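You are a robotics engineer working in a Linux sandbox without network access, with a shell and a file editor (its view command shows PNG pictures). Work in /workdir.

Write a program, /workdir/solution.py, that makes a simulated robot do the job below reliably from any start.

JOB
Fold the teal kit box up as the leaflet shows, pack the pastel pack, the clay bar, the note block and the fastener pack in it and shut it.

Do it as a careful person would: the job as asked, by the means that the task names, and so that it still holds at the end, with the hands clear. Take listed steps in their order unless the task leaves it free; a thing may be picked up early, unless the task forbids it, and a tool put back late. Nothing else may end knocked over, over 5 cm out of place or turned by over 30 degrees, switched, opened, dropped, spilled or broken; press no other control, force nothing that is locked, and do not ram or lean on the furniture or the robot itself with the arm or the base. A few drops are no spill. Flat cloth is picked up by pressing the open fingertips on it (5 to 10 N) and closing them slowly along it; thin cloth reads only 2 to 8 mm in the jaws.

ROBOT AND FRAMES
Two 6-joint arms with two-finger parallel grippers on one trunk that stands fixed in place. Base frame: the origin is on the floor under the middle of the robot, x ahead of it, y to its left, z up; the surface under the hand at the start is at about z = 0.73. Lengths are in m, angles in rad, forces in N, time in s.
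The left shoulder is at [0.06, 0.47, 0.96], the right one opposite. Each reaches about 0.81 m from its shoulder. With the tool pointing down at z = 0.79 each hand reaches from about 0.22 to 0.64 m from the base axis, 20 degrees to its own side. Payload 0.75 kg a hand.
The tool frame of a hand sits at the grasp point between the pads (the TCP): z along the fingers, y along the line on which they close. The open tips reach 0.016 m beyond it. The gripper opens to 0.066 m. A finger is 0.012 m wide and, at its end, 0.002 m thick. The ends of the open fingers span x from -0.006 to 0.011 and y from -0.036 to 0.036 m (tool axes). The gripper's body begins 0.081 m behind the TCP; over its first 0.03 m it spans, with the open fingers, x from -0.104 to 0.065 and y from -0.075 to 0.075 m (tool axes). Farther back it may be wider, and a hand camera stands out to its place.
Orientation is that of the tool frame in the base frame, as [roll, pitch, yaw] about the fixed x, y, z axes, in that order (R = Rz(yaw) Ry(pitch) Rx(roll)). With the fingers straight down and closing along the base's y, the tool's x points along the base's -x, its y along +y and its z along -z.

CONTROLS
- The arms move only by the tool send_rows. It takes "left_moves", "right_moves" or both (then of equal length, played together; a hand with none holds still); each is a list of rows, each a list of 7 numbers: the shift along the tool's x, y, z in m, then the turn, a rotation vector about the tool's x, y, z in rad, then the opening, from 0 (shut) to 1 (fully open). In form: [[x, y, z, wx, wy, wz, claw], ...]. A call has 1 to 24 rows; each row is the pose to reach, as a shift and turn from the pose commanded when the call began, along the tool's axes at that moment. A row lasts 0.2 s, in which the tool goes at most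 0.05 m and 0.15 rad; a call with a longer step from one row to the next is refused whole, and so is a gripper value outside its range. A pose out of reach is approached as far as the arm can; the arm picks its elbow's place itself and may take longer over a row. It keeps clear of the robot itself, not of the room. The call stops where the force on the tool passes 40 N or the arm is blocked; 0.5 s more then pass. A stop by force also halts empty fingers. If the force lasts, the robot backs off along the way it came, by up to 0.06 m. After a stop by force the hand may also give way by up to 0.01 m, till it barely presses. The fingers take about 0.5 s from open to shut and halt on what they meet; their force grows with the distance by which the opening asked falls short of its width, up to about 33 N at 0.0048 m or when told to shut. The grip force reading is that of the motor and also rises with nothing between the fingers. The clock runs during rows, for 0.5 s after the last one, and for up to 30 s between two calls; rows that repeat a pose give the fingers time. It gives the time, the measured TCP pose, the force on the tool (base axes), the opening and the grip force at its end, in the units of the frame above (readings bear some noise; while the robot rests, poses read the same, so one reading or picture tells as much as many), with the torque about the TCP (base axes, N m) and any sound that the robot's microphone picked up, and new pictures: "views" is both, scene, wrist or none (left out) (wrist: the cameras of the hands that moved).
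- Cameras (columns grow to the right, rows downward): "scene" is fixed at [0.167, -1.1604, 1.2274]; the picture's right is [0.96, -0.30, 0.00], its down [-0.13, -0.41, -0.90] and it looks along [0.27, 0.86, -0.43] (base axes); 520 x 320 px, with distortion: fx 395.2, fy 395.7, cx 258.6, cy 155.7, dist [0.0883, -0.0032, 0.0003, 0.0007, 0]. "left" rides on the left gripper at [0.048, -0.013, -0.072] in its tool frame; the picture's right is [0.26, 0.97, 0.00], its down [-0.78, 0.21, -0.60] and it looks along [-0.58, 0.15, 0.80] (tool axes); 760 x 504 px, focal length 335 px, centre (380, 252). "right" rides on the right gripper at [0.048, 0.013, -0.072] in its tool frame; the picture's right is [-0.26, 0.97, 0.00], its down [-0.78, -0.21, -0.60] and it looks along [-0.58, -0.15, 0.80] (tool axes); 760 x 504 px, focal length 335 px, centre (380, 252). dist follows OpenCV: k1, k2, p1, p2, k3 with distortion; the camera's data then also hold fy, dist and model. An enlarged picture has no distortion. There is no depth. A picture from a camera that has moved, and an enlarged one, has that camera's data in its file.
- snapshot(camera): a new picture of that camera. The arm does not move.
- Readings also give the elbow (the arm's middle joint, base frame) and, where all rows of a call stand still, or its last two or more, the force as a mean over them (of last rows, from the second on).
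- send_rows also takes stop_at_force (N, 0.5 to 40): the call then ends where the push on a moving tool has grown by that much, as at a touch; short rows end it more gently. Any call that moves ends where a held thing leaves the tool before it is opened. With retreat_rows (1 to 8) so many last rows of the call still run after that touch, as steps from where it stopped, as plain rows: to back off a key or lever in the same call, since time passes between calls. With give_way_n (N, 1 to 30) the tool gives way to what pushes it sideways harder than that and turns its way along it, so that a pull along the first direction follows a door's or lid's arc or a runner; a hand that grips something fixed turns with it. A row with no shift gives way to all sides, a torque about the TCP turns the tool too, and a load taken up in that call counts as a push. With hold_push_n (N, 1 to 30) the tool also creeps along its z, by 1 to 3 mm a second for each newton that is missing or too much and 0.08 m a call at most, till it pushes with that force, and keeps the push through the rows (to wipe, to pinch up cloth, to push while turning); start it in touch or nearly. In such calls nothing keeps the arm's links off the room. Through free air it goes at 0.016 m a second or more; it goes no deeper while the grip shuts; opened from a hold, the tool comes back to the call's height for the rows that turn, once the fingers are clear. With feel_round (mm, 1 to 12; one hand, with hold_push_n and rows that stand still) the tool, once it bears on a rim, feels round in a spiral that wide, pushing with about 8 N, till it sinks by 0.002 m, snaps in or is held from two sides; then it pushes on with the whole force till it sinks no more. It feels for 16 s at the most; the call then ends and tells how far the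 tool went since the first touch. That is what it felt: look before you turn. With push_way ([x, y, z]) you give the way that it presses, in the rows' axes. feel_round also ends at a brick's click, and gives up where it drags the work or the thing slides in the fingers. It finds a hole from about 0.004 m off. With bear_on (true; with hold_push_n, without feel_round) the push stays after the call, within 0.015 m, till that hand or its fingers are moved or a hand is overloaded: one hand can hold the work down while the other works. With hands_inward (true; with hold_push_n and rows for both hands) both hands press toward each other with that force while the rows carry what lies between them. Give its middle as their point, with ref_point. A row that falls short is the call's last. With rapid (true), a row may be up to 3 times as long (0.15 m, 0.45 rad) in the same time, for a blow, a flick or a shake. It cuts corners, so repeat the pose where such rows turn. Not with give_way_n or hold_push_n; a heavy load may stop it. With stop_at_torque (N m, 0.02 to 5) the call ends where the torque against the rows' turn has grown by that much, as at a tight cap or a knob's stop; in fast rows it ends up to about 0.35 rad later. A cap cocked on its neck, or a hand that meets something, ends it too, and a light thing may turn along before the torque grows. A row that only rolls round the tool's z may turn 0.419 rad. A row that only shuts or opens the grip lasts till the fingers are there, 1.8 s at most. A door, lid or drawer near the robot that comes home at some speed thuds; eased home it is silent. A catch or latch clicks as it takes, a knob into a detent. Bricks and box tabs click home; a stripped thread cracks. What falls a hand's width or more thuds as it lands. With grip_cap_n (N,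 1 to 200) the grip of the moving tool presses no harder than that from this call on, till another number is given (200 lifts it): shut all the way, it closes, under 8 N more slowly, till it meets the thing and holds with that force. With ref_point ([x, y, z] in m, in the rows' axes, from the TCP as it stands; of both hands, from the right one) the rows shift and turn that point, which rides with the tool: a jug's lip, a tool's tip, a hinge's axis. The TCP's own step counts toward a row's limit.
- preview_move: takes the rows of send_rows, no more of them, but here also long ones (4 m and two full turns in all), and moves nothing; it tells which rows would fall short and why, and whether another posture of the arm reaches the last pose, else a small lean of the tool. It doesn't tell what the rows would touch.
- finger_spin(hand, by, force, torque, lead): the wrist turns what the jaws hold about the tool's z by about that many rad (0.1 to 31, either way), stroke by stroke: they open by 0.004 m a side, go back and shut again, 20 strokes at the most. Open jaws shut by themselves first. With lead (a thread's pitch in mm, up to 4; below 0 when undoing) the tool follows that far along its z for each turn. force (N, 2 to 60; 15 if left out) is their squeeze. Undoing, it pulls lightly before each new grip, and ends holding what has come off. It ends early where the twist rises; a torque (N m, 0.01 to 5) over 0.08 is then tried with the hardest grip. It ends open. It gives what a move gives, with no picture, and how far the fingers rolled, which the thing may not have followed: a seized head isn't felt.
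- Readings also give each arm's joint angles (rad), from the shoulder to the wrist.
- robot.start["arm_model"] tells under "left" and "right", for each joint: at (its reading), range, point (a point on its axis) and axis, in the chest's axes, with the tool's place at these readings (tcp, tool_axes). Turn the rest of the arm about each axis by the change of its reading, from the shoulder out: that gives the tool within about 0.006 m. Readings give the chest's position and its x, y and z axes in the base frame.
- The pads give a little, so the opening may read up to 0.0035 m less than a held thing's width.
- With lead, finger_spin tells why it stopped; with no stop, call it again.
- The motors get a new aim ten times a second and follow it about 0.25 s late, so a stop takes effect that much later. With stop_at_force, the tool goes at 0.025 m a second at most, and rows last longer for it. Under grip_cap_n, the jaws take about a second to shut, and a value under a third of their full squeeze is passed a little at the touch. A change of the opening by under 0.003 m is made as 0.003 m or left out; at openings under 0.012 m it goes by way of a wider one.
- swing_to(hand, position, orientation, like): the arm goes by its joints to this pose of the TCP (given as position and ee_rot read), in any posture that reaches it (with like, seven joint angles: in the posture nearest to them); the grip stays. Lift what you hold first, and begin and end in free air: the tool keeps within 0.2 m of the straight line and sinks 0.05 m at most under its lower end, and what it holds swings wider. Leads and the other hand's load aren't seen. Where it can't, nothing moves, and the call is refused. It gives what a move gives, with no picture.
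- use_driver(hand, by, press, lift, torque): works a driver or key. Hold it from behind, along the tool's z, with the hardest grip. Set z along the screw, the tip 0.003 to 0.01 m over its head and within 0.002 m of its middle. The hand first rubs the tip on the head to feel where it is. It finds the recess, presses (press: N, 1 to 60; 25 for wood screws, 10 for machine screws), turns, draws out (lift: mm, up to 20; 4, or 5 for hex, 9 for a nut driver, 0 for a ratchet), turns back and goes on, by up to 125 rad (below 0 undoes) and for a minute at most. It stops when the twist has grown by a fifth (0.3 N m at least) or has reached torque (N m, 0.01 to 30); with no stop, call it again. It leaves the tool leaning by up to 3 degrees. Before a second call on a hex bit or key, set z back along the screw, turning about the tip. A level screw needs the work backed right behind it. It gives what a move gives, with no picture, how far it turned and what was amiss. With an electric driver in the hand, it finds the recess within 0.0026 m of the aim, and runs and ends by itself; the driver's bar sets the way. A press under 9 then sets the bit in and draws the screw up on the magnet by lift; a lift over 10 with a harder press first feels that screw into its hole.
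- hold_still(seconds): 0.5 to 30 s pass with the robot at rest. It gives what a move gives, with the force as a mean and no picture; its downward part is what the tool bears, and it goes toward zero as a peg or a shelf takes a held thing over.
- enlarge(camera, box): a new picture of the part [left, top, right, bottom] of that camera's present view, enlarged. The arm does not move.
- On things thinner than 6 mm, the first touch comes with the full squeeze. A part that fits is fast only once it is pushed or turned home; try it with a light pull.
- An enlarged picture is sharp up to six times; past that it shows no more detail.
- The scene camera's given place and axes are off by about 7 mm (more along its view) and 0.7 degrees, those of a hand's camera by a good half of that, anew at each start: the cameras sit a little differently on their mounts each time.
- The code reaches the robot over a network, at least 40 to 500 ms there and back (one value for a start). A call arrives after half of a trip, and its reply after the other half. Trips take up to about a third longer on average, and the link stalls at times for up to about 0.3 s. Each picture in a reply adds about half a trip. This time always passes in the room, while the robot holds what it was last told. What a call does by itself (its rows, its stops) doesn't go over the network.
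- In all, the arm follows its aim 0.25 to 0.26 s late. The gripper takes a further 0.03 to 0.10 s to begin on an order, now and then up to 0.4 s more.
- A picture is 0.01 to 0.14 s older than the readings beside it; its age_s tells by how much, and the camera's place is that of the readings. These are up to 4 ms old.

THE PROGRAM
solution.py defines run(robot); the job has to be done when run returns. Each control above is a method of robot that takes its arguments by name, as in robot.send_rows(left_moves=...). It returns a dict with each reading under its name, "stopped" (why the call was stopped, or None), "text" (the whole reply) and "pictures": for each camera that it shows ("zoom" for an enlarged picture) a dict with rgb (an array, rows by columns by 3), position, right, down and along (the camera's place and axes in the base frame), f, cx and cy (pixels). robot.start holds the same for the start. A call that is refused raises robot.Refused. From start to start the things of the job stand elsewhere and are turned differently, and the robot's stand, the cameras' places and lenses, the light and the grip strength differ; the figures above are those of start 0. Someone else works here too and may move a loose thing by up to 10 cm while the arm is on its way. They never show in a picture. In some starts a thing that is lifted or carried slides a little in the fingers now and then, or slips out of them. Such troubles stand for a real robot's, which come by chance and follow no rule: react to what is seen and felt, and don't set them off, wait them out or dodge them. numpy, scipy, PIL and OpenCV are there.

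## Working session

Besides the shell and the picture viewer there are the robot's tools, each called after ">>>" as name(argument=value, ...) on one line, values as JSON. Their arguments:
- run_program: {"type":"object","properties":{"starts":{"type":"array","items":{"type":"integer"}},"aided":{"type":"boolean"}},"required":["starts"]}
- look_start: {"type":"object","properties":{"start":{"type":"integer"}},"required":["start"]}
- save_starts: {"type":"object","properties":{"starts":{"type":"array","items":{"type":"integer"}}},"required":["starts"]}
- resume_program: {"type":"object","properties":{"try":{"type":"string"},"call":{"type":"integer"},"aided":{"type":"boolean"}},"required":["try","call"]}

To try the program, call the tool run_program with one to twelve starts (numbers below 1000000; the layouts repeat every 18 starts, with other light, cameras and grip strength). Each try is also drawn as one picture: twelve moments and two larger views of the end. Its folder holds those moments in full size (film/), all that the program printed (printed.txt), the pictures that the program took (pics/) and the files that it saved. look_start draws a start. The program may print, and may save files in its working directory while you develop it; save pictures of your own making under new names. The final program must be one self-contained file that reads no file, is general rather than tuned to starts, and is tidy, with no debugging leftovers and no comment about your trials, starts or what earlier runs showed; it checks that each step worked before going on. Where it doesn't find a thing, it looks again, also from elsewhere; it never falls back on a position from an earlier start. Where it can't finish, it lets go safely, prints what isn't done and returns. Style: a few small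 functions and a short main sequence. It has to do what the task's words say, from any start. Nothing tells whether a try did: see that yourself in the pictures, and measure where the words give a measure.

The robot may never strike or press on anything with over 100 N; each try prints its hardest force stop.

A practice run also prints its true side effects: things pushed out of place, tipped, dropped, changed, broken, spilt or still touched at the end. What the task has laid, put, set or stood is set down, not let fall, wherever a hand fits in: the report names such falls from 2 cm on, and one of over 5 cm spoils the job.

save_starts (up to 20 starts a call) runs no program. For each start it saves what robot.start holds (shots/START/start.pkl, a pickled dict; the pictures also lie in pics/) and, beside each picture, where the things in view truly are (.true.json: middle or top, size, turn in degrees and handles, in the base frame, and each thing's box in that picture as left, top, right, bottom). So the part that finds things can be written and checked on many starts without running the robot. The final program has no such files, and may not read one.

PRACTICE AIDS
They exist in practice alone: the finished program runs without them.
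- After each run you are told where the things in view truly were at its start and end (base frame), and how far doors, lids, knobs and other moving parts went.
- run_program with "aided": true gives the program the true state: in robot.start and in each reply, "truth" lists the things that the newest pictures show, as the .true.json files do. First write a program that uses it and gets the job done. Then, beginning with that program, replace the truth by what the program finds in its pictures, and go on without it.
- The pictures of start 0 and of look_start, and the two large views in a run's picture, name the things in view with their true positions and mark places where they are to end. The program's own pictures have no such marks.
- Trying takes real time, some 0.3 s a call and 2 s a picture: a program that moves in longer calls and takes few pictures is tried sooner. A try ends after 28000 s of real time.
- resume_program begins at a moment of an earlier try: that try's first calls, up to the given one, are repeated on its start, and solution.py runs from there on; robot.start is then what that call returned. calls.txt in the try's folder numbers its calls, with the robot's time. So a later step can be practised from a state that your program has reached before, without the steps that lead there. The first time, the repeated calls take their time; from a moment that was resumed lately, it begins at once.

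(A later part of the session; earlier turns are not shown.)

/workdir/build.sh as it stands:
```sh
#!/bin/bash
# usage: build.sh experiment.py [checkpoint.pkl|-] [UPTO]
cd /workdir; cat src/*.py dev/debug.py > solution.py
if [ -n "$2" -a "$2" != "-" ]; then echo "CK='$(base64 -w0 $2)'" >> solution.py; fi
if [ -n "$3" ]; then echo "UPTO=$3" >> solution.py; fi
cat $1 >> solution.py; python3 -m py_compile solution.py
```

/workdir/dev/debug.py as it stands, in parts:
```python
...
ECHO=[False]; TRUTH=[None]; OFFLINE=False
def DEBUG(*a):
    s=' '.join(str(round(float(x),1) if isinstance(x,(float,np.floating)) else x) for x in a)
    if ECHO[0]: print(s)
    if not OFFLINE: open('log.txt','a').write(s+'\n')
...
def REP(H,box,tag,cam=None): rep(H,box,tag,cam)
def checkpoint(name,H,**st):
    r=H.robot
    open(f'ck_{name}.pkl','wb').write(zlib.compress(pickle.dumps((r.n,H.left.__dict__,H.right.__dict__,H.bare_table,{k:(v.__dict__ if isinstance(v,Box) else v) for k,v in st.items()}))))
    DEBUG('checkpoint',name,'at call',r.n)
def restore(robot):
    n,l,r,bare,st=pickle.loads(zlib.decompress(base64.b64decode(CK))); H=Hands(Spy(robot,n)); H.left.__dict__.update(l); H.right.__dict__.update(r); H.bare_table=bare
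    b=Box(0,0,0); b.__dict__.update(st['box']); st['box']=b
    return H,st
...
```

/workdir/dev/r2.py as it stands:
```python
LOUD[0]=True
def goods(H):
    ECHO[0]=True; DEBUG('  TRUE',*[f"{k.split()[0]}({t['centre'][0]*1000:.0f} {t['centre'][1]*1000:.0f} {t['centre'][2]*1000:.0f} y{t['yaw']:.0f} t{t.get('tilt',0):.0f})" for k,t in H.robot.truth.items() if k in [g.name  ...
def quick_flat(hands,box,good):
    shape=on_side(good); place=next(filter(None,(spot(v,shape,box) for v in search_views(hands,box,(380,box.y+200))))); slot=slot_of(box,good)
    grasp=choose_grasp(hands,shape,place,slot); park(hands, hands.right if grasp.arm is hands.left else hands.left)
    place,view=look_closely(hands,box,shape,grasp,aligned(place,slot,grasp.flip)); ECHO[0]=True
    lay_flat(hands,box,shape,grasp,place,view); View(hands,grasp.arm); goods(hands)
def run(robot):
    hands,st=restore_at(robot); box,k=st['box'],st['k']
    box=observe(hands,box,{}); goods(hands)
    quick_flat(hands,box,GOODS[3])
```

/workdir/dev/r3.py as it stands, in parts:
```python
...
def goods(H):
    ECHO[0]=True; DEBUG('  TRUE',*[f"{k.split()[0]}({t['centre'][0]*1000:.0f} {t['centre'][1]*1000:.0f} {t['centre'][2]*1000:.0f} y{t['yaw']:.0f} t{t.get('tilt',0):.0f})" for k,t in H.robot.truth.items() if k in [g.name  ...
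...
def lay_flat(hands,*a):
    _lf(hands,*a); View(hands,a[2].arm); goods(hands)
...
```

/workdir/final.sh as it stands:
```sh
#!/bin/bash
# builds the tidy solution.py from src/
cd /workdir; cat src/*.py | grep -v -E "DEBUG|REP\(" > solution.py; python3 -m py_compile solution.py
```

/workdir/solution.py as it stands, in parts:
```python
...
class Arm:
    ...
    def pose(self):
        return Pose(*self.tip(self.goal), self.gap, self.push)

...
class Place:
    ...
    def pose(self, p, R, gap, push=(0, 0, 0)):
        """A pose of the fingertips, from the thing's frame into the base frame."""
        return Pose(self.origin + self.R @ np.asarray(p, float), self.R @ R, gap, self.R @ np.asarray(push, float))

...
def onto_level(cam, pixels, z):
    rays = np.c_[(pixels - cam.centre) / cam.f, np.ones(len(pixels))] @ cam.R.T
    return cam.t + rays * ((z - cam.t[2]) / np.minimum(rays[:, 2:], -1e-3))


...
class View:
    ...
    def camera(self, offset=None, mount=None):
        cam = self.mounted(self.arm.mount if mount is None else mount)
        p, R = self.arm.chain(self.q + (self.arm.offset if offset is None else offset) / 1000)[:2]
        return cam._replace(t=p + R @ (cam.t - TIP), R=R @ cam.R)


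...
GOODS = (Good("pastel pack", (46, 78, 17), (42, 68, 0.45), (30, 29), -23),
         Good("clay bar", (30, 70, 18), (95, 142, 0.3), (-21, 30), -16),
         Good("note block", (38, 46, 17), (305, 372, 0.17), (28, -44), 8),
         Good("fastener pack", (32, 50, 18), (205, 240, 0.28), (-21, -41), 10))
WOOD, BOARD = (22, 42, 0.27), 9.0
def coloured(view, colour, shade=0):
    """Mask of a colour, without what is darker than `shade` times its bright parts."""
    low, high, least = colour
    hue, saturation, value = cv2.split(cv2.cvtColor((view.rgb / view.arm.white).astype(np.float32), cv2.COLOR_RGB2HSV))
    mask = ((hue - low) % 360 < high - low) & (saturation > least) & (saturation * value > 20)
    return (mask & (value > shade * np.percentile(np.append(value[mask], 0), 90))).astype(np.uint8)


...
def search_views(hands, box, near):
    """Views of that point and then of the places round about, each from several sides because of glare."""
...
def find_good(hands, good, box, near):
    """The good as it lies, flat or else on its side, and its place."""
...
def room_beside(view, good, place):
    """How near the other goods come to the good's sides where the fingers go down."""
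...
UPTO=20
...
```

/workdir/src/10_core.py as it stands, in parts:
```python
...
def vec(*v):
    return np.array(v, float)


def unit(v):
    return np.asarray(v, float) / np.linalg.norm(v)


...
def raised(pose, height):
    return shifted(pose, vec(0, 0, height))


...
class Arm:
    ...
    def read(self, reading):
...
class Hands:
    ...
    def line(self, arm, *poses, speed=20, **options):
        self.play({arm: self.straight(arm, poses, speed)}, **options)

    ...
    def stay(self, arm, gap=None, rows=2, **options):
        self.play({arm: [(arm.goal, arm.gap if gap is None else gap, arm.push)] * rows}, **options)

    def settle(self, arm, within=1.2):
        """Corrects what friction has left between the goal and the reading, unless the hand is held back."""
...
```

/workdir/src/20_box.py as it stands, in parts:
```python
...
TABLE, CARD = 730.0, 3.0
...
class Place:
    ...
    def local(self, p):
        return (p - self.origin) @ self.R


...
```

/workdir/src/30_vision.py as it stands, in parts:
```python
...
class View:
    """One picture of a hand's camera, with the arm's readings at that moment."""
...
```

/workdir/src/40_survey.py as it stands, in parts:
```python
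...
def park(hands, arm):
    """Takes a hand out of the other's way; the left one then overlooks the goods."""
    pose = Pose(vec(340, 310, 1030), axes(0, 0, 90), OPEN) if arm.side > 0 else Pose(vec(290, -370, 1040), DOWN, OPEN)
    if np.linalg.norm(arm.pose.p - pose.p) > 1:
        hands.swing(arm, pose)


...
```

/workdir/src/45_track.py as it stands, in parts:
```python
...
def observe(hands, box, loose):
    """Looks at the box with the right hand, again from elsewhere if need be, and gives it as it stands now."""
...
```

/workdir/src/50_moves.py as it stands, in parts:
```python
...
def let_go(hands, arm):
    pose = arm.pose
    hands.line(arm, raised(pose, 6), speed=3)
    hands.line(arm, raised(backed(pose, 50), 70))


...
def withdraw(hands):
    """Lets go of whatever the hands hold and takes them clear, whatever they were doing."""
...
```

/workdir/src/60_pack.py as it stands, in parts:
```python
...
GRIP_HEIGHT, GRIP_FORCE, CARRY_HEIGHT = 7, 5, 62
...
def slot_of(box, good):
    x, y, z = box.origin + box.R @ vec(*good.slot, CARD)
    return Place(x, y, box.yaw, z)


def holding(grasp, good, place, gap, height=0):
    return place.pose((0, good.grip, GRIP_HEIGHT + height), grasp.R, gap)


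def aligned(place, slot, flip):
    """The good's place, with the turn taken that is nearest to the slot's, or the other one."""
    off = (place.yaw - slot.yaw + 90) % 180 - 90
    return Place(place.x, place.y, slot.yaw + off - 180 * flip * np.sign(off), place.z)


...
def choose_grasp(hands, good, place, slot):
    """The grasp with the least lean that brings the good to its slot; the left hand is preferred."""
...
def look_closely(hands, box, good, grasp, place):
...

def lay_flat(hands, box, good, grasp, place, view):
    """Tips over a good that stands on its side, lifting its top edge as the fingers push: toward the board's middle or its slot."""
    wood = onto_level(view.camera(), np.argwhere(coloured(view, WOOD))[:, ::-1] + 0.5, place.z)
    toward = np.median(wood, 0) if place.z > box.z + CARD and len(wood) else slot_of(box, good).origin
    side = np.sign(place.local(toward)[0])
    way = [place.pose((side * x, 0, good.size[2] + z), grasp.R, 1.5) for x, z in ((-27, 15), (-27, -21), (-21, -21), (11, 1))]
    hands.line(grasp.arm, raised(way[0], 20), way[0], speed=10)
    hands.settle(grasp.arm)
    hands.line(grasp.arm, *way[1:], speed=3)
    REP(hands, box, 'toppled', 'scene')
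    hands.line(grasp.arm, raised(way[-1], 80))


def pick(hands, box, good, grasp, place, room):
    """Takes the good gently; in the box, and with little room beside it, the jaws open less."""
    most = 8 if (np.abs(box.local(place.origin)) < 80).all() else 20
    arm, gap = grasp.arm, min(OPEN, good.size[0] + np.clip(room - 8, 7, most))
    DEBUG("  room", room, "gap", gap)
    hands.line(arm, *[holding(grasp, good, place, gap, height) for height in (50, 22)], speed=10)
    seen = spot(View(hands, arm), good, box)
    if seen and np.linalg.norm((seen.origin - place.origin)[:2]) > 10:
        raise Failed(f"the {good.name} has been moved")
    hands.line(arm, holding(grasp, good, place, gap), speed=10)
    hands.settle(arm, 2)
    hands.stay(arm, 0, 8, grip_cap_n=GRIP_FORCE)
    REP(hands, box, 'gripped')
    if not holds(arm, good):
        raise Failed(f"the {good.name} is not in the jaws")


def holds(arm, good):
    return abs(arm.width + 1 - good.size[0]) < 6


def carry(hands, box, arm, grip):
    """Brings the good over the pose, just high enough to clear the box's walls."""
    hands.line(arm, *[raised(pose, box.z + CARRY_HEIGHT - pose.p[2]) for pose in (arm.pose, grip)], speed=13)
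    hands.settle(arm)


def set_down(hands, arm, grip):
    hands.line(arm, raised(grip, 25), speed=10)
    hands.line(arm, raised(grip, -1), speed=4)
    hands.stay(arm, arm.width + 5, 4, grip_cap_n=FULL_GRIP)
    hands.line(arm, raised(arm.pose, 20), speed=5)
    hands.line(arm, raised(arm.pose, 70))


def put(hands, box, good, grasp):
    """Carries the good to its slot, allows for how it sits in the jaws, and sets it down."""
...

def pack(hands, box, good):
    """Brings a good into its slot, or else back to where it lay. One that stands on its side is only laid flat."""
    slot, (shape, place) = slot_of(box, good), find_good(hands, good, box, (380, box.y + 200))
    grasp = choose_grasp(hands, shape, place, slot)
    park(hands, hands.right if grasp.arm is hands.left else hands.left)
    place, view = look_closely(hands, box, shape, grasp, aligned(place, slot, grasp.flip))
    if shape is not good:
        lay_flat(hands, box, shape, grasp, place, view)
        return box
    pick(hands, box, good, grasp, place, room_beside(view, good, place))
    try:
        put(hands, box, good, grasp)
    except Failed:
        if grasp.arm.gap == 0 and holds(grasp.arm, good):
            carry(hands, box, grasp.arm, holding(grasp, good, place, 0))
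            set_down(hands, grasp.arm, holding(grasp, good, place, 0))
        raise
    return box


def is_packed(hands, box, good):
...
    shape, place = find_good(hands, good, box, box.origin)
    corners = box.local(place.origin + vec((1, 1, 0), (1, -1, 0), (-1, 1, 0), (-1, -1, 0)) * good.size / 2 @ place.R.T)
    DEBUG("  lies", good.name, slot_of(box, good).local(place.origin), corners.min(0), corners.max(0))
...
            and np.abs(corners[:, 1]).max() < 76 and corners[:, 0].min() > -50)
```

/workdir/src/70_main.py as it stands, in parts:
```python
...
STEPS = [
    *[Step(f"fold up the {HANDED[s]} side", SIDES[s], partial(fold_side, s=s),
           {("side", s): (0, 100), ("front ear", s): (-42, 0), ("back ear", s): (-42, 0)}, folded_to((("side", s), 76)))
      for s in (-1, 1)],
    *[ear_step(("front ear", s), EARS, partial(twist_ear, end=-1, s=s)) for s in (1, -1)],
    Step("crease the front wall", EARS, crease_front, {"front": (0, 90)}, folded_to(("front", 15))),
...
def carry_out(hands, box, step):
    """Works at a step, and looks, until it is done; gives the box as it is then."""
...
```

```bash
cd /workdir && python3 - <<'E'
p='src/60_pack.py'; s=open(p).read()
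s=s.replace('''    """Tips over a good that stands on its side, lifting its top edge as the fingers push: toward the board's middle or its slot."""''',
'''    """Tips over a good that stands on its side, toward the board's middle or the box's front row; the fingers rise as they push."""''')
s=s.replace('''if place.z > box.z + CARD and len(wood) else slot_of(box, good).origin
''','''if place.z > box.z + CARD and len(wood) else box.origin + box.R @ vec(-32, good.slot[1], 0)
''')
s=s.replace('''def pick(hands''','''def slide_home(hands, good, grasp, place, slot):
    """Slides a good that lies near its slot into it under the fingertips, which may have no room beside it."""
    start, end = (holding(grasp, good, at, 12, good.size[2] - GRIP_HEIGHT)._replace(push=vec(0, 0, -3))
                  for at in (aligned(place, slot, 0), slot))
    hands.line(grasp.arm, raised(start, 40), raised(start, 10), speed=10)
    hands.settle(grasp.arm)
    hands.line(grasp.arm, start, end, speed=2)
    hands.stay(grasp.arm)
    let_go(hands, grasp.arm)


def pick(hands''',1)
a=s.index('def pack('); b=s.index('def is_packed')
s=s[:a]+'''def put_or_return(hands, box, good, grasp, place):
    """Sets the held good into its slot, or else back where it lay."""
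    try:
        put(hands, box, good, grasp)
    except Failed:
        if grasp.arm.gap == 0 and holds(grasp.arm, good):
            carry(hands, box, grasp.arm, holding(grasp, good, place, 0))
            set_down(hands, grasp.arm, holding(grasp, good, place, 0))
        raise


def pack(hands, box, good):
    """Brings a good into its slot; one that stands on its side is only laid flat."""
    slot, (shape, place) = slot_of(box, good), find_good(hands, good, box, (380, box.y + 200))
    grasp = choose_grasp(hands, shape, place, slot)
    park(hands, hands.right if grasp.arm is hands.left else hands.left)
    place, view = look_closely(hands, box, shape, grasp, aligned(place, slot, grasp.flip))
    if shape is not good:
        lay_flat(hands, box, shape, grasp, place, view)
    elif np.linalg.norm(place.origin - slot.origin) < 30 and not grasp.flip:
        slide_home(hands, good, grasp, place, slot)
    else:
        pick(hands, box, good, grasp, place, room_beside(view, good, place))
        put_or_return(hands, box, good, grasp, place)
    return box


'''+s[b:]
s=s.replace("for at in (aligned(place, slot, 0), slot))","for at in (place, slot))").replace('''._replace(push=vec(0, 0, -3))
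                  for at in (place, slot))''','''._replace(push=vec(0, 0, -3))
                  for at in (place, slot))''')
open(p,'w').write(s)
s=open('dev/r3.py').read()
s=s[:s.index('def run')]+'''_sh=slide_home
def slide_home(hands,*a):
    _sh(hands,*a); View(hands,a[1].arm); print('slid'); goods(hands)
def run(robot):
    hands,st=restore(robot); box,k=st['box'],st['k']
    try:
        while k<UPTO:
            box=carry_out(hands,box,STEPS[k]); k+=1; goods(hands)
    except (Failed,robot.Refused) as error:
        withdraw(hands); print('STOPPED',k,error)
'''
open('dev/r4.py','w').write(s)
E
grep checkpoint runs/091_start4024/log.txt; grep -c . runs/091_start4024/calls.txt; head -3 runs/091_start4024/calls.txt; grep "checkpoint 18" runs/087_start4024/log.txt; sed -n '785,850p' runs/091_start4024/calls.txt | awk '{printf "%s:%s ", $1,substr($4,1,2)} END{print ""}'; ./build.sh dev/r4.py runs/091_start4024/ck_s.pkl 20
```

```text
checkpoint s at call 847
1544
1 0.8 s swing_to
2 1.7 s swing_to
3 5.5 s send_rows
checkpoint 18 at call 794
785:se 786:sn 787:sn 788:se 789:se 790:sn 791:sw 792:sw 793:sw 794:sw 795:se 796:se 797:se 798:sn 799:se 800:se 801:sn 802:sn 803:se 804:se 805:se 806:se 807:sn 808:se 809:se 810:sn 811:se 812:se 813:se 814:se 815:se 816:sn 817:se 818:sn 819:se 820:se 821:se 822:se 823:se 824:se 825:se 826:sn 827:sn 828:se 829:se 830:se 831:se 832:se 833:sw 834:sw 835:se 836:se 837:se 838:se 839:sn 840:se 841:se 842:sn 843:sn 844:sn 845:se 846:se 847:se 848:se 849:sn 850:se 
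```

>>> resume_program(try="091_start4024", call=843, aided=true)

```text
start 4024: the program ran to its end; ended at 2044 s after 280 calls; force stops 0; side effects: none; picture: runs/092_start4024/film.png
truly, at the start (base frame, m): teal kit box middle [0.357, -0.181, 0.731], turned -70.0 degrees; pastel pack middle [0.419, 0.13, 0.747], turned -94.0 degrees; teal kit box inside top [0.359, -0.181, 0.733], turned -70.0 degrees; clay bar middle [0.329, 0.137, 0.748], turned -94.0 degrees; note block middle [0.411, 0.028, 0.747], turned -94.0 degrees; fastener pack middle [0.321, 0.034, 0.748], turned -94.0 degrees; school goods board middle [0.37, 0.089, 0.734], turned -94.0 degrees; teal kit box left back ear middle [0.404, -0.055, 0.731], turned to 0.0 degrees (shut 90.0, open 0.0); teal kit box left lid wing middle [0.489, -0.035, 0.731], turned to 0.0 degrees (shut 90.0, open 0.0); teal kit box right side middle [0.392, -0.278, 0.731], turned to 0.0 degrees (shut 90.0, open 0.0); teal kit box front wall middle [0.274, -0.212, 0.731], turned to -0.0 degrees (shut 90.0, open 0.0); teal kit box right front ear middle [0.307, -0.309, 0.731], turned to -0.0 degrees (shut 90.0, open 0.0); teal kit box wall top middle [0.251, -0.22, 0.731], turned to -0.0 degrees (shut 90.0, open 0.0); teal kit box inner wall middle [0.228, -0.228, 0.731], turned to 0.0 degrees (shut 90.0, open 0.0); teal kit box back wall middle [0.44, -0.151, 0.731], turned to -0.0 degrees (shut 90.0, open 0.0); teal kit box left side middle [0.322, -0.084, 0.731], turned to 0.0 degrees (shut 90.0, open 0.0)
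truly, at the end (base frame, m): teal kit box middle [0.329, -0.108, 0.731], turned -90.0 degrees; pastel pack middle [0.361, -0.08, 0.741], turned -90.0 degrees; teal kit box inside top [0.331, -0.108, 0.733], turned -90.0 degrees; clay bar middle [0.309, -0.075, 0.742], turned -91.0 degrees; note block middle [0.351, -0.149, 0.741], turned -92.0 degrees; fastener pack middle [0.3, -0.145, 0.742], turned -86.0 degrees; teal kit box wall top middle [0.266, -0.108, 0.775], turned to 89.3 degrees (shut 90.0, open 0.0); teal kit box lid middle [0.336, -0.108, 0.773], turned to 93.7 degrees (shut 90.0, open 0.0); teal kit box lid flap middle [0.274, -0.108, 0.755], turned to 85.8 degrees (shut 90.0, open 0.0); teal kit box inner wall middle [0.27, -0.108, 0.753], turned to 89.8 degrees (shut 90.0, open 0.0); teal kit box front wall middle [0.262, -0.108, 0.753], turned to 89.3 degrees (shut 90.0, open 0.0); teal kit box left lid wing middle [0.334, -0.03, 0.757], turned to 89.7 degrees (shut 90.0, open 0.0); teal kit box left side middle [0.329, -0.026, 0.753], turned to 90.0 degrees (shut 90.0, open 0.0); teal kit box left back ear middle [0.392, -0.05, 0.753], turned to 90.1 degrees (shut 90.0, open 0.0); teal kit box right lid wing middle [0.334, -0.184, 0.757], turned to 92.1 degrees (shut 90.0, open 0.0); teal kit box back wall middle [0.397, -0.107, 0.753], turned to 87.2 degrees (shut 90.0, open 0.0)
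truly, parts that move: teal kit box left back ear turns from 90 (shut) to 0 (open) degrees: 0 at the start, 0 to 94.9 on the way, 90.1 at the end; teal kit box left lid wing turns from 90 (shut) to 0 (open) degrees: 0 at the start, 0 to 92.3 on the way, 89.7 at the end; teal kit box right side turns from 90 (shut) to 0 (open) degrees: 0 at the start, 0 to 91.6 on the way, 91.1 at the end; teal kit box front wall turns from 90 (shut) to 0 (open) degrees: -0 at the start, -0 to 89.8 on the way, 89.3 at the end; teal kit box right front ear turns from 90 (shut) to 0 (open) degrees: -0 at the start, -0 to -0 on the way, -0 at the end; teal kit box wall top turns from 90 (shut) to 0 (open) degrees: -0 at the start, -0 to 92.9 on the way, 89.3 at the end; teal kit box inner wall turns from 90 (shut) to 0 (open) degrees: 0 at the start, 0 to 89.8 on the way, 89.8 at the end; teal kit box back wall turns from 90 (shut) to 0 (open) degrees: -0 at the start, -0 to 90.6 on the way, 87.2 at the end
  TRUE pastel(368 -77 741 y-91 t0) clay(317 -72 742 y-91 t0) note(357 -146 741 y-93 t0) fastener(296 -143 742 y-90 t0)
slid
  TRUE pastel(370 -80 741 y-91 t0) clay(319 -75 742 y-90 t0) note(360 -149 741 y-93 t0) fastener(300 -145 742 y-90 t0)
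slid
  TRUE pastel(362 -78 741 y-90 t0) clay(310 -74 742 y-90 t0) note(353 -147 741 y-92 t0) fastener(303 -144 742 y-86 t0)
  TRUE pastel(362 -78 741 y-90 t0) clay(310 -74 742 y-90 t0) note(353 -147 741 y-92 t0) fastener(303 -144 742 y-86 t0)
  TRUE pastel(361 -80 741 y-90 t0) clay(309 -75 742 y-91 t0) note(351 -149 741 y-92 t0) fastener(300 -145 742 y-86 t0)
```

```bash
cd /workdir && python3 - <<'E'
p='src/60_pack.py'; s=open(p).read()
a=s.index('def slide_home'); b=s.index('def pick(')
s=s[:a]+'''def slide_home(hands, box, good, grasp, place, slot):
    """Slides a good that lies near its slot into it under the fingertips, which may have no room beside it."""
    start, end = (holding(grasp, good, at, 6, good.size[2] - GRIP_HEIGHT)._replace(push=vec(0, 0, -4)) for at in (place, slot))
    drag = vec(0, 0, -4) + 2 * unit(end.p - start.p)
    hands.line(grasp.arm, raised(start, 40), raised(start, 8), speed=10)
    hands.settle(grasp.arm)
    hands.line(grasp.arm, start, speed=2)
    REP(hands, box, 'pressed', 'scene')
    hands.line(grasp.arm, start._replace(push=drag), end._replace(push=drag), end, speed=2)
    REP(hands, box, 'slid', 'scene')
    let_go(hands, grasp.arm)


'''+s[b:]
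s=s.replace("slide_home(hands, good, grasp, place, slot)","slide_home(hands, box, good, grasp, place, slot)")
open(p,'w').write(s)
s=open('dev/r2.py').read()
s=s[:s.index('def run')].replace("search_views(hands,box,(380,box.y+200))","search_views(hands,box,box.origin)")+'''
def run(robot):
    hands,st=restore(robot); box,k=st['box'],st['k']; good=GOODS[3]
    quick_flat(hands,box,good); box=observe(hands,box,{}); checkpoint('t',hands,box=box,k=18)
    shape,place=find_good(hands,good,box,box.origin); slot=slot_of(box,good)
    grasp=choose_grasp(hands,shape,place,slot); park(hands, hands.right if grasp.arm is hands.left else hands.left)
    place,view=look_closely(hands,box,shape,grasp,aligned(place,slot,grasp.flip)); ECHO[0]=True; DEBUG(box.local(place.origin))
    slide_home(hands,box,good,grasp,place,slot); View(hands,grasp.arm); goods(hands)
'''
open('dev/r5.py','w').write(s)
E
./build.sh dev/r5.py runs/091_start4024/ck_s.pkl 20
```

```text
(no output)
```

>>> resume_program(try="091_start4024", call=843, aided=true)

```text
start 4024: the program ran to its end; ended at 1662 s after 46 calls; force stops 0; side effects: none; picture: runs/093_start4024/film.png
truly, at the start (base frame, m): teal kit box middle [0.357, -0.181, 0.731], turned -70.0 degrees; pastel pack middle [0.419, 0.13, 0.747], turned -94.0 degrees; teal kit box inside top [0.359, -0.181, 0.733], turned -70.0 degrees; clay bar middle [0.329, 0.137, 0.748], turned -94.0 degrees; note block middle [0.411, 0.028, 0.747], turned -94.0 degrees; fastener pack middle [0.321, 0.034, 0.748], turned -94.0 degrees; school goods board middle [0.37, 0.089, 0.734], turned -94.0 degrees; teal kit box left back ear middle [0.404, -0.055, 0.731], turned to 0.0 degrees (shut 90.0, open 0.0); teal kit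 box left lid wing middle [0.489, -0.035, 0.731], turned to 0.0 degrees (shut 90.0, open 0.0); teal kit box right side middle [0.392, -0.278, 0.731], turned to 0.0 degrees (shut 90.0, open 0.0); teal kit box front wall middle [0.274, -0.212, 0.731], turned to -0.0 degrees (shut 90.0, open 0.0); teal kit box right front ear middle [0.307, -0.309, 0.731], turned to -0.0 degrees (shut 90.0, open 0.0); teal kit box wall top middle [0.251, -0.22, 0.731], turned to -0.0 degrees (shut 90.0, open 0.0); teal kit box inner wall middle [0.228, -0.228, 0.731], turned to 0.0 degrees (shut 90.0, open 0.0); teal kit box back wall middle [0.44, -0.151, 0.731], turned to -0.0 degrees (shut 90.0, open 0.0); teal kit box left side middle [0.322, -0.084, 0.731], turned to 0.0 degrees (shut 90.0, open 0.0)
truly, at the end (base frame, m): teal kit box middle [0.356, -0.099, 0.731], turned -87.0 degrees; pastel pack middle [0.384, -0.07, 0.741], turned -87.0 degrees; teal kit box inside top [0.357, -0.099, 0.733], turned -87.0 degrees; clay bar middle [0.333, -0.069, 0.742], turned -87.0 degrees; note block middle [0.372, -0.139, 0.741], turned -85.0 degrees; fastener pack middle [0.318, -0.142, 0.742], turned -88.0 degrees; teal kit box wall top middle [0.292, -0.102, 0.774], turned to 92.8 degrees (shut 90.0, open 0.0); teal kit box inner wall middle [0.296, -0.102, 0.753], turned to 86.2 degrees (shut 90.0, open 0.0); teal kit box front wall middle [0.289, -0.102, 0.753], turned to 89.3 degrees (shut 90.0, open 0.0); teal kit box right front ear middle [0.295, -0.156, 0.752], turned to 89.6 degrees (shut 90.0, open 0.0); teal kit box right side middle [0.36, -0.18, 0.753], turned to 91.6 degrees (shut 90.0, open 0.0); teal kit box left side middle [0.351, -0.018, 0.753], turned to 90.1 degrees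 (shut 90.0, open 0.0); teal kit box right back ear middle [0.424, -0.152, 0.752], turned to 85.4 degrees (shut 90.0, open 0.0); teal kit box left back ear middle [0.414, -0.039, 0.753], turned to 94.9 degrees (shut 90.0, open 0.0); teal kit box back wall middle [0.443, -0.094, 0.737], turned to 14.6 degrees (shut 90.0, open 0.0); teal kit box right lid wing middle [0.511, -0.167, 0.792], turned to 92.2 degrees (shut 90.0, open 0.0)
truly, parts that move: teal kit box left back ear turns from 90 (shut) to 0 (open) degrees: 0 at the start, 0 to 94.9 on the way, 94.9 at the end; teal kit box left lid wing turns from 90 (shut) to 0 (open) degrees: 0 at the start, 0 to 92.3 on the way, 92.3 at the end; teal kit box right side turns from 90 (shut) to 0 (open) degrees: 0 at the start, 0 to 91.6 on the way, 91.6 at the end; teal kit box front wall turns from 90 (shut) to 0 (open) degrees: -0 at the start, -0 to 89.3 on the way, 89.3 at the end; teal kit box right front ear turns from 90 (shut) to 0 (open) degrees: -0 at the start, -0 to 89.6 on the way, 89.6 at the end; teal kit box wall top turns from 90 (shut) to 0 (open) degrees: -0 at the start, -0 to 92.8 on the way, 92.8 at the end; teal kit box inner wall turns from 90 (shut) to 0 (open) degrees: 0 at the start, 0 to 86.2 on the way, 86.2 at the end; teal kit box back wall turns from 90 (shut) to 0 (open) degrees: -0 at the start, -0 to 14.6 on the way, 14.6 at the end
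[860] toppled: back=15 front=89 inner=86 LBE=95 LLW=92? LS=90 lid=20 flap=63? RBE=85 RLW=92 RS=92 top=93 box(-5 1 -1 y0 t0) |r -29 -42 36 e 0 -1 0 F 4 4 -4 w2.3 g0
  TRUE pastel(368 -77 741 y-91 t0) clay(317 -72 742 y-91 t0) note(350 -145 741 y-89 t0) fastener(296 -144 742 y-92 t0)
[-41.6 -41.3   3. ]
[888] pressed:  box(-5 1 -1 y0 t0) |l -41 -33 22 e 0 -2 1 F -6 13 12 w6.1 g0
[890] slid:  box(14 6 -1 y4 t0) |l -19 -31 22 e 2 0 1 F -5 10 9 w6.1 g0
  TRUE pastel(384 -70 741 y-87 t0) clay(333 -69 742 y-87 t0) note(372 -139 741 y-85 t0) fastener(318 -142 742 y-88 t0)
```

```bash
cd /workdir && python3 - <<'E'
p='src/60_pack.py'; s=open(p).read()
a=s.index('def slide_home'); b=s.index('def pick(')
s=s[:a]+s[b:]
s=s.replace('''    elif np.linalg.norm(place.origin - slot.origin) < 30 and not grasp.flip:
        slide_home(hands, box, good, grasp, place, slot)
''','')
a=s.index('def lay_flat'); b=s.index('def pick(')
s=s[:a]+'''def lay_flat(hands, box, good, grasp, place, view):
    """Tips over a good that stands on its side, toward the board's middle or its slot; the fingers rise as they push."""
    wood = onto_level(view.camera(), np.argwhere(coloured(view, WOOD))[:, ::-1] + 0.5, place.z)
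    toward = np.median(wood, 0) if place.z > box.z + CARD and len(wood) else slot_of(box, good).origin
    side = np.sign(place.local(toward)[0])
    way = [place.pose((side * x, 0, good.size[2] + z), grasp.R, 1.5) for x, z in ((-27, 15), (-27, -21), (-21, -21), (11, 1))]
    hands.line(grasp.arm, raised(way[0], 20), way[0], speed=10)
    hands.settle(grasp.arm)
    hands.line(grasp.arm, *way[1:], speed=3)
    REP(hands, box, 'toppled', 'scene')
    hands.line(grasp.arm, raised(way[-1], 80))


'''+s[b:]
open(p,'w').write(s)
E
./final.sh; diff old/solution_085.py solution.py | grep '^>' | cut -c3-; awk 'length>130' solution.py | wc -l; cp solution.py old/solution_094.py
```

```text
from itertools import tee
def on_side(good):
    return good._replace(size=good.size[::-1], grip=0)


def search_views(hands, box, near):
    """Views of that point and then of the places round about, each from several sides because of glare."""
            if arm.reaches(pose):
                yield view_at(hands, arm, pose)


def find_good(hands, good, box, near):
    """The good as it lies, flat or else on its side, and its place."""
    for shape, views in zip((good, on_side(good)), tee(search_views(hands, box, near))):
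        for view in views:
            place = spot(view, shape, box)
                return shape, place
def room_beside(view, good, place):
    """How near the other goods come to the good's sides where the fingers go down."""
    others = sum((inside for other in GOODS if other.name != good.name for _, inside in patches(view, other)),
                 np.zeros(view.rgb.shape[:2]))
    x, y, _ = place.local(onto_level(view.camera(), np.argwhere(others)[:, ::-1] + 0.5, place.z + good.size[2])).T
    room = np.abs(x[np.abs(y - good.grip) < 16]) - good.size[0] / 2
    return room[room > 0].min(initial=np.inf)


    """Makes sure from just above it that the good is still there; gives its place and that view."""
        view = View(hands, grasp.arm)
        seen = spot(view, good, box)
            return aligned(seen, place, 0), view
def lay_flat(hands, box, good, grasp, place, view):
    """Tips over a good that stands on its side, toward the board's middle or its slot; the fingers rise as they push."""
    wood = onto_level(view.camera(), np.argwhere(coloured(view, WOOD))[:, ::-1] + 0.5, place.z)
    toward = np.median(wood, 0) if place.z > box.z + CARD and len(wood) else slot_of(box, good).origin
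    side = np.sign(place.local(toward)[0])
    way = [place.pose((side * x, 0, good.size[2] + z), grasp.R, 1.5) for x, z in ((-27, 15), (-27, -21), (-21, -21), (11, 1))]
    hands.line(grasp.arm, raised(way[0], 20), way[0], speed=10)
    hands.settle(grasp.arm)
    hands.line(grasp.arm, *way[1:], speed=3)
    hands.line(grasp.arm, raised(way[-1], 80))


def pick(hands, box, good, grasp, place, room):
    """Takes the good gently; in the box, and with little room beside it, the jaws open less."""
    most = 8 if (np.abs(box.local(place.origin)) < 80).all() else 20
    arm, gap = grasp.arm, min(OPEN, good.size[0] + np.clip(room - 8, 7, most))
def put_or_return(hands, box, good, grasp, place):
    """Sets the held good into its slot, or else back where it lay."""


def pack(hands, box, good):
    """Brings a good into its slot; one that stands on its side is only laid flat."""
    slot, (shape, place) = slot_of(box, good), find_good(hands, good, box, (380, box.y + 200))
    grasp = choose_grasp(hands, shape, place, slot)
    park(hands, hands.right if grasp.arm is hands.left else hands.left)
    place, view = look_closely(hands, box, shape, grasp, aligned(place, slot, grasp.flip))
    if shape is not good:
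        lay_flat(hands, box, shape, grasp, place, view)
    else:
        pick(hands, box, good, grasp, place, room_beside(view, good, place))
        put_or_return(hands, box, good, grasp, place)
    """Whether the good lies flat in its slot, clear of where the lid's wings and flap come down."""
    shape, place = find_good(hands, good, box, box.origin)
    return (shape is good and np.linalg.norm(place.origin - slot_of(box, good).origin) < 16
0
```

>>> run_program(starts=[5004,5005,5006,5007,5008,5009,5010,5011,5012,5013,5014,5015])

```text
start 5004: the program ran to its end; ended at 1733 s after 950 calls; force stops 0; side effects: none; picture: runs/094_start5004/film.png
truly, at the start (base frame, m): teal kit box middle [0.286, -0.163, 0.731], turned -79.0 degrees; pastel pack middle [0.393, 0.124, 0.747], turned -90.0 degrees; teal kit box inside top [0.288, -0.163, 0.733], turned -79.0 degrees; clay bar middle [0.303, 0.124, 0.748], turned -90.0 degrees; note block middle [0.394, 0.021, 0.747], turned -90.0 degrees; fastener pack middle [0.304, 0.021, 0.748], turned -90.0 degrees; school goods board middle [0.349, 0.079, 0.734], turned -90.0 degrees; teal kit box left back ear middle [0.353, -0.046, 0.731], turned to 0.0 degrees (shut 90.0, open 0.0); teal kit box left lid wing middle [0.44, -0.039, 0.731], turned to 0.0 degrees (shut 90.0, open 0.0); teal kit box left side middle [0.267, -0.062, 0.731], turned to 0.0 degrees (shut 90.0, open 0.0); teal kit box back wall middle [0.373, -0.147, 0.731], turned to -0.0 degrees (shut 90.0, open 0.0); teal kit box right side middle [0.306, -0.265, 0.731], turned to 0.0 degrees (shut 90.0, open 0.0); teal kit box right back ear middle [0.392, -0.248, 0.731], turned to 0.0 degrees (shut 90.0, open 0.0);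 teal kit box front wall middle [0.2, -0.18, 0.731], turned to -0.0 degrees (shut 90.0, open 0.0); teal kit box right front ear middle [0.217, -0.282, 0.731], turned to -0.0 degrees (shut 90.0, open 0.0); teal kit box lid middle [0.455, -0.131, 0.731], turned to -0.0 degrees (shut 90.0, open 0.0)
truly, at the end (base frame, m): teal kit box middle [0.336, -0.113, 0.731], turned -91.0 degrees; pastel pack middle [0.368, -0.088, 0.741], turned -92.0 degrees; teal kit box inside top [0.338, -0.113, 0.733], turned -91.0 degrees; clay bar middle [0.317, -0.08, 0.742], turned -92.0 degrees; note block middle [0.362, -0.157, 0.741], turned -92.0 degrees; fastener pack middle [0.314, -0.154, 0.742], turned -93.0 degrees; teal kit box right lid wing middle [0.339, -0.189, 0.757], turned to 92.0 degrees (shut 90.0, open 0.0); teal kit box right side middle [0.334, -0.194, 0.753], turned to 90.4 degrees (shut 90.0, open 0.0); teal kit box right back ear middle [0.398, -0.171, 0.753], turned to 89.4 degrees (shut 90.0, open 0.0); teal kit box wall top middle [0.273, -0.111, 0.774], turned to 91.3 degrees (shut 90.0, open 0.0); teal kit box lid middle [0.343, -0.113, 0.773], turned to 94.2 degrees (shut 90.0, open 0.0); school goods board middle [0.349, 0.079, 0.734], turned -90.0 degrees; teal kit box lid flap middle [0.281, -0.112, 0.754], turned to 85.4 degrees (shut 90.0, open 0.0); teal kit box inner wall middle [0.276, -0.111, 0.753], turned to 87.8 degrees (shut 90.0, open 0.0); teal kit box front wall middle [0.269, -0.111, 0.753], turned to 89.3 degrees (shut 90.0, open 0.0); kit box leaflet middle [0.545, -0.585, 0.863], turned -86.0 degrees
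truly, parts that move: teal kit box left back ear turns from 90 (shut) to 0 (open) degrees: 0 at the start, -27.9 to 163.2 on the way, 91.3 at the end; teal kit box left lid wing turns from 90 (shut) to 0 (open) degrees: 0 at the start, -0.3 to 153.8 on the way, 87.5 at the end; teal kit box left side turns from 90 (shut) to 0 (open) degrees: 0 at the start, 0 to 146.7 on the way, 89.7 at the end; teal kit box back wall turns from 90 (shut) to 0 (open) degrees: -0 at the start, -1.2 to 90.6 on the way, 87.4 at the end; teal kit box right side turns from 90 (shut) to 0 (open) degrees: 0 at the start, 0 to 152.5 on the way, 90.4 at the end; teal kit box right back ear turns from 90 (shut) to 0 (open) degrees: 0 at the start, -52.2 to 149.5 on the way, 89.4 at the end; teal kit box front wall turns from 90 (shut) to 0 (open) degrees: -0 at the start, -0.1 to 90.6 on the way, 89.3 at the end; teal kit box right front ear turns from 90 (shut) to 0 (open) degrees: -0 at the start, -52.2 to 148.1 on the way, 89.6 at the end

start 5005: the program ran to its end; ended at 1809 s after 1029 calls; force stops 0; side effects: none; picture: runs/094_start5005/film.png
truly, at the start (base frame, m): teal kit box middle [0.364, -0.257, 0.731], turned -78.0 degrees; pastel pack middle [0.427, 0.095, 0.747], turned -85.0 degrees; teal kit box inside top [0.366, -0.256, 0.733], turned -78.0 degrees; clay bar middle [0.338, 0.087, 0.748], turned -85.0 degrees; note block middle [0.437, -0.007, 0.747], turned -85.0 degrees; fastener pack middle [0.347, -0.016, 0.748], turned -85.0 degrees; teal kit box left side middle [0.343, -0.156, 0.731], turned to 0.0 degrees (shut 90.0, open 0.0); teal kit box back wall middle [0.451, -0.239, 0.731], turned to -0.0 degrees (shut 90.0, open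 0.0); teal kit box front wall middle [0.278, -0.275, 0.731], turned to -0.0 degrees (shut 90.0, open 0.0); teal kit box left back ear middle [0.429, -0.138, 0.731], turned to 0.0 degrees (shut 90.0, open 0.0); teal kit box left front ear middle [0.255, -0.175, 0.731], turned to -0.0 degrees (shut 90.0, open 0.0); teal kit box wall top middle [0.254, -0.28, 0.731], turned to -0.0 degrees (shut 90.0, open 0.0); teal kit box right side middle [0.386, -0.358, 0.731], turned to 0.0 degrees (shut 90.0, open 0.0); teal kit box inner wall middle [0.23, -0.285, 0.731], turned to 0.0 degrees (shut 90.0, open 0.0); teal kit box right back ear middle [0.471, -0.339, 0.731], turned to 0.0 degrees (shut 90.0, open 0.0); teal kit box right front ear middle [0.297, -0.376, 0.731], turned to -0.0 degrees (shut 90.0, open 0.0)
truly, at the end (base frame, m): teal kit box middle [0.325, -0.146, 0.731], turned -91.0 degrees; pastel pack middle [0.356, -0.122, 0.741], turned -91.0 degrees; teal kit box inside top [0.326, -0.146, 0.733], turned -91.0 degrees; clay bar middle [0.305, -0.117, 0.742], turned -91.0 degrees; note block middle [0.35, -0.191, 0.741], turned -93.0 degrees; fastener pack middle [0.303, -0.186, 0.742], turned -89.0 degrees; teal kit box right side middle [0.324, -0.227, 0.753], turned to 91.0 degrees (shut 90.0, open 0.0); teal kit box right lid wing middle [0.329, -0.223, 0.755], turned to 91.4 degrees (shut 90.0, open 0.0); teal kit box right back ear middle [0.388, -0.203, 0.752], turned to 89.4 degrees (shut 90.0, open 0.0); teal kit box wall top middle [0.261, -0.145, 0.774], turned to 91.0 degrees (shut 90.0, open 0.0); teal kit box lid middle [0.332, -0.146, 0.772], turned to 95.5 degrees (shut 90.0, open 0.0); teal kit box inner wall middle [0.265, -0.145,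 0.753], turned to 88.1 degrees (shut 90.0, open 0.0); teal kit box front wall middle [0.258, -0.145, 0.753], turned to 89.3 degrees (shut 90.0, open 0.0); teal kit box lid flap middle [0.27, -0.145, 0.751], turned to 84.0 degrees (shut 90.0, open 0.0); teal kit box back wall middle [0.392, -0.147, 0.753], turned to 87.3 degrees (shut 90.0, open 0.0); school goods board middle [0.387, 0.049, 0.734], turned -85.0 degrees
truly, parts that move: teal kit box left side turns from 90 (shut) to 0 (open) degrees: 0 at the start, 0 to 147.3 on the way, 91.3 at the end; teal kit box back wall turns from 90 (shut) to 0 (open) degrees: -0 at the start, -1.5 to 90.6 on the way, 87.3 at the end; teal kit box front wall turns from 90 (shut) to 0 (open) degrees: -0 at the start, -0.1 to 90.7 on the way, 89.3 at the end; teal kit box left back ear turns from 90 (shut) to 0 (open) degrees: 0 at the start, -31.5 to 159.2 on the way, 89.5 at the end; teal kit box left front ear turns from 90 (shut) to 0 (open) degrees: -0 at the start, -31.5 to 148 on the way, 89.5 at the end; teal kit box wall top turns from 90 (shut) to 0 (open) degrees: -0 at the start, -0 to 96.3 on the way, 91 at the end; teal kit box right side turns from 90 (shut) to 0 (open) degrees: 0 at the start, 0 to 152.6 on the way, 91 at the end; teal kit box inner wall turns from 90 (shut) to 0 (open) degrees: 0 at the start, 0 to 110.3 on the way, 88.1 at the end

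start 5006: the program ran to its end; ended at 1579 s after 912 calls; force stops 0; side effects: none; picture: runs/094_start5006/film.png
truly, at the start (base frame, m): teal kit box middle [0.412, -0.139, 0.731], turned -105.0 degrees; pastel pack middle [0.473, 0.178, 0.747], turned -97.0 degrees; teal kit box inside top [0.414, -0.139, 0.733], turned -105.0 degrees; clay bar middle [0.384, 0.188, 0.748], turned -97.0 degrees; note block middle [0.461, 0.075, 0.747], turned -97.0 degrees; fastener pack middle [0.371, 0.086, 0.748], turned -97.0 degrees; teal kit box front wall middle [0.327, -0.116, 0.731], turned to -0.0 degrees (shut 90.0, open 0.0); teal kit box wall top middle [0.303, -0.109, 0.731], turned to -0.0 degrees (shut 90.0, open 0.0); teal kit box inner wall middle [0.279, -0.103, 0.731], turned to 0.0 degrees (shut 90.0, open 0.0); teal kit box left front ear middle [0.351, -0.016, 0.731], turned to -0.0 degrees (shut 90.0, open 0.0); teal kit box left side middle [0.438, -0.039, 0.731], turned to 0.0 degrees (shut 90.0, open 0.0); teal kit box right front ear middle [0.298, -0.215, 0.731], turned to -0.0 degrees (shut 90.0, open 0.0); school goods board middle [0.423, 0.138, 0.734], turned -97.0 degrees; teal kit box right side middle [0.385, -0.238, 0.731], turned to 0.0 degrees (shut 90.0, open 0.0); teal kit box back wall middle [0.497, -0.161, 0.731], turned to -0.0 degrees (shut 90.0, open 0.0); teal kit box left back ear middle [0.523, -0.062, 0.731], turned to 0.0 degrees (shut 90.0, open 0.0)
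truly, at the end (base frame, m): teal kit box middle [0.322, -0.106, 0.731], turned -92.0 degrees; pastel pack middle [0.354, -0.077, 0.741], turned -91.0 degrees; teal kit box inside top [0.324, -0.106, 0.733], turned -92.0 degrees; clay bar middle [0.301, -0.075, 0.742], turned -93.0 degrees; note block middle [0.351, -0.151, 0.741], turned -94.0 degrees; fastener pack middle [0.303, -0.145, 0.742], turned -93.0 degrees; teal kit box right lid wing middle [0.324, -0.183, 0.757], turned to 91.9 degrees (shut 90.0, open 0.0); teal kit box right side middle [0.319, -0.188, 0.753], turned to 90.8 degrees (shut 90.0, open 0.0); school goods board middle [0.423, 0.138, 0.734], turned -97.0 degrees; teal kit box right back ear middle [0.383, -0.166, 0.753], turned to 89.4 degrees (shut 90.0, open 0.0); teal kit box wall top middle [0.259, -0.104, 0.775], turned to 85.1 degrees (shut 90.0, open 0.0); teal kit box lid middle [0.329, -0.107, 0.773], turned to 94.3 degrees (shut 90.0, open 0.0); teal kit box lid flap middle [0.267, -0.104, 0.754], turned to 85.3 degrees (shut 90.0, open 0.0); teal kit box inner wall middle [0.262, -0.104, 0.754], turned to 93.9 degrees (shut 90.0, open 0.0); teal kit box front wall middle [0.255, -0.104, 0.753], turned to 89.3 degrees (shut 90.0, open 0.0); teal kit box back wall middle [0.39, -0.109, 0.753], turned to 87.2 degrees (shut 90.0, open 0.0)
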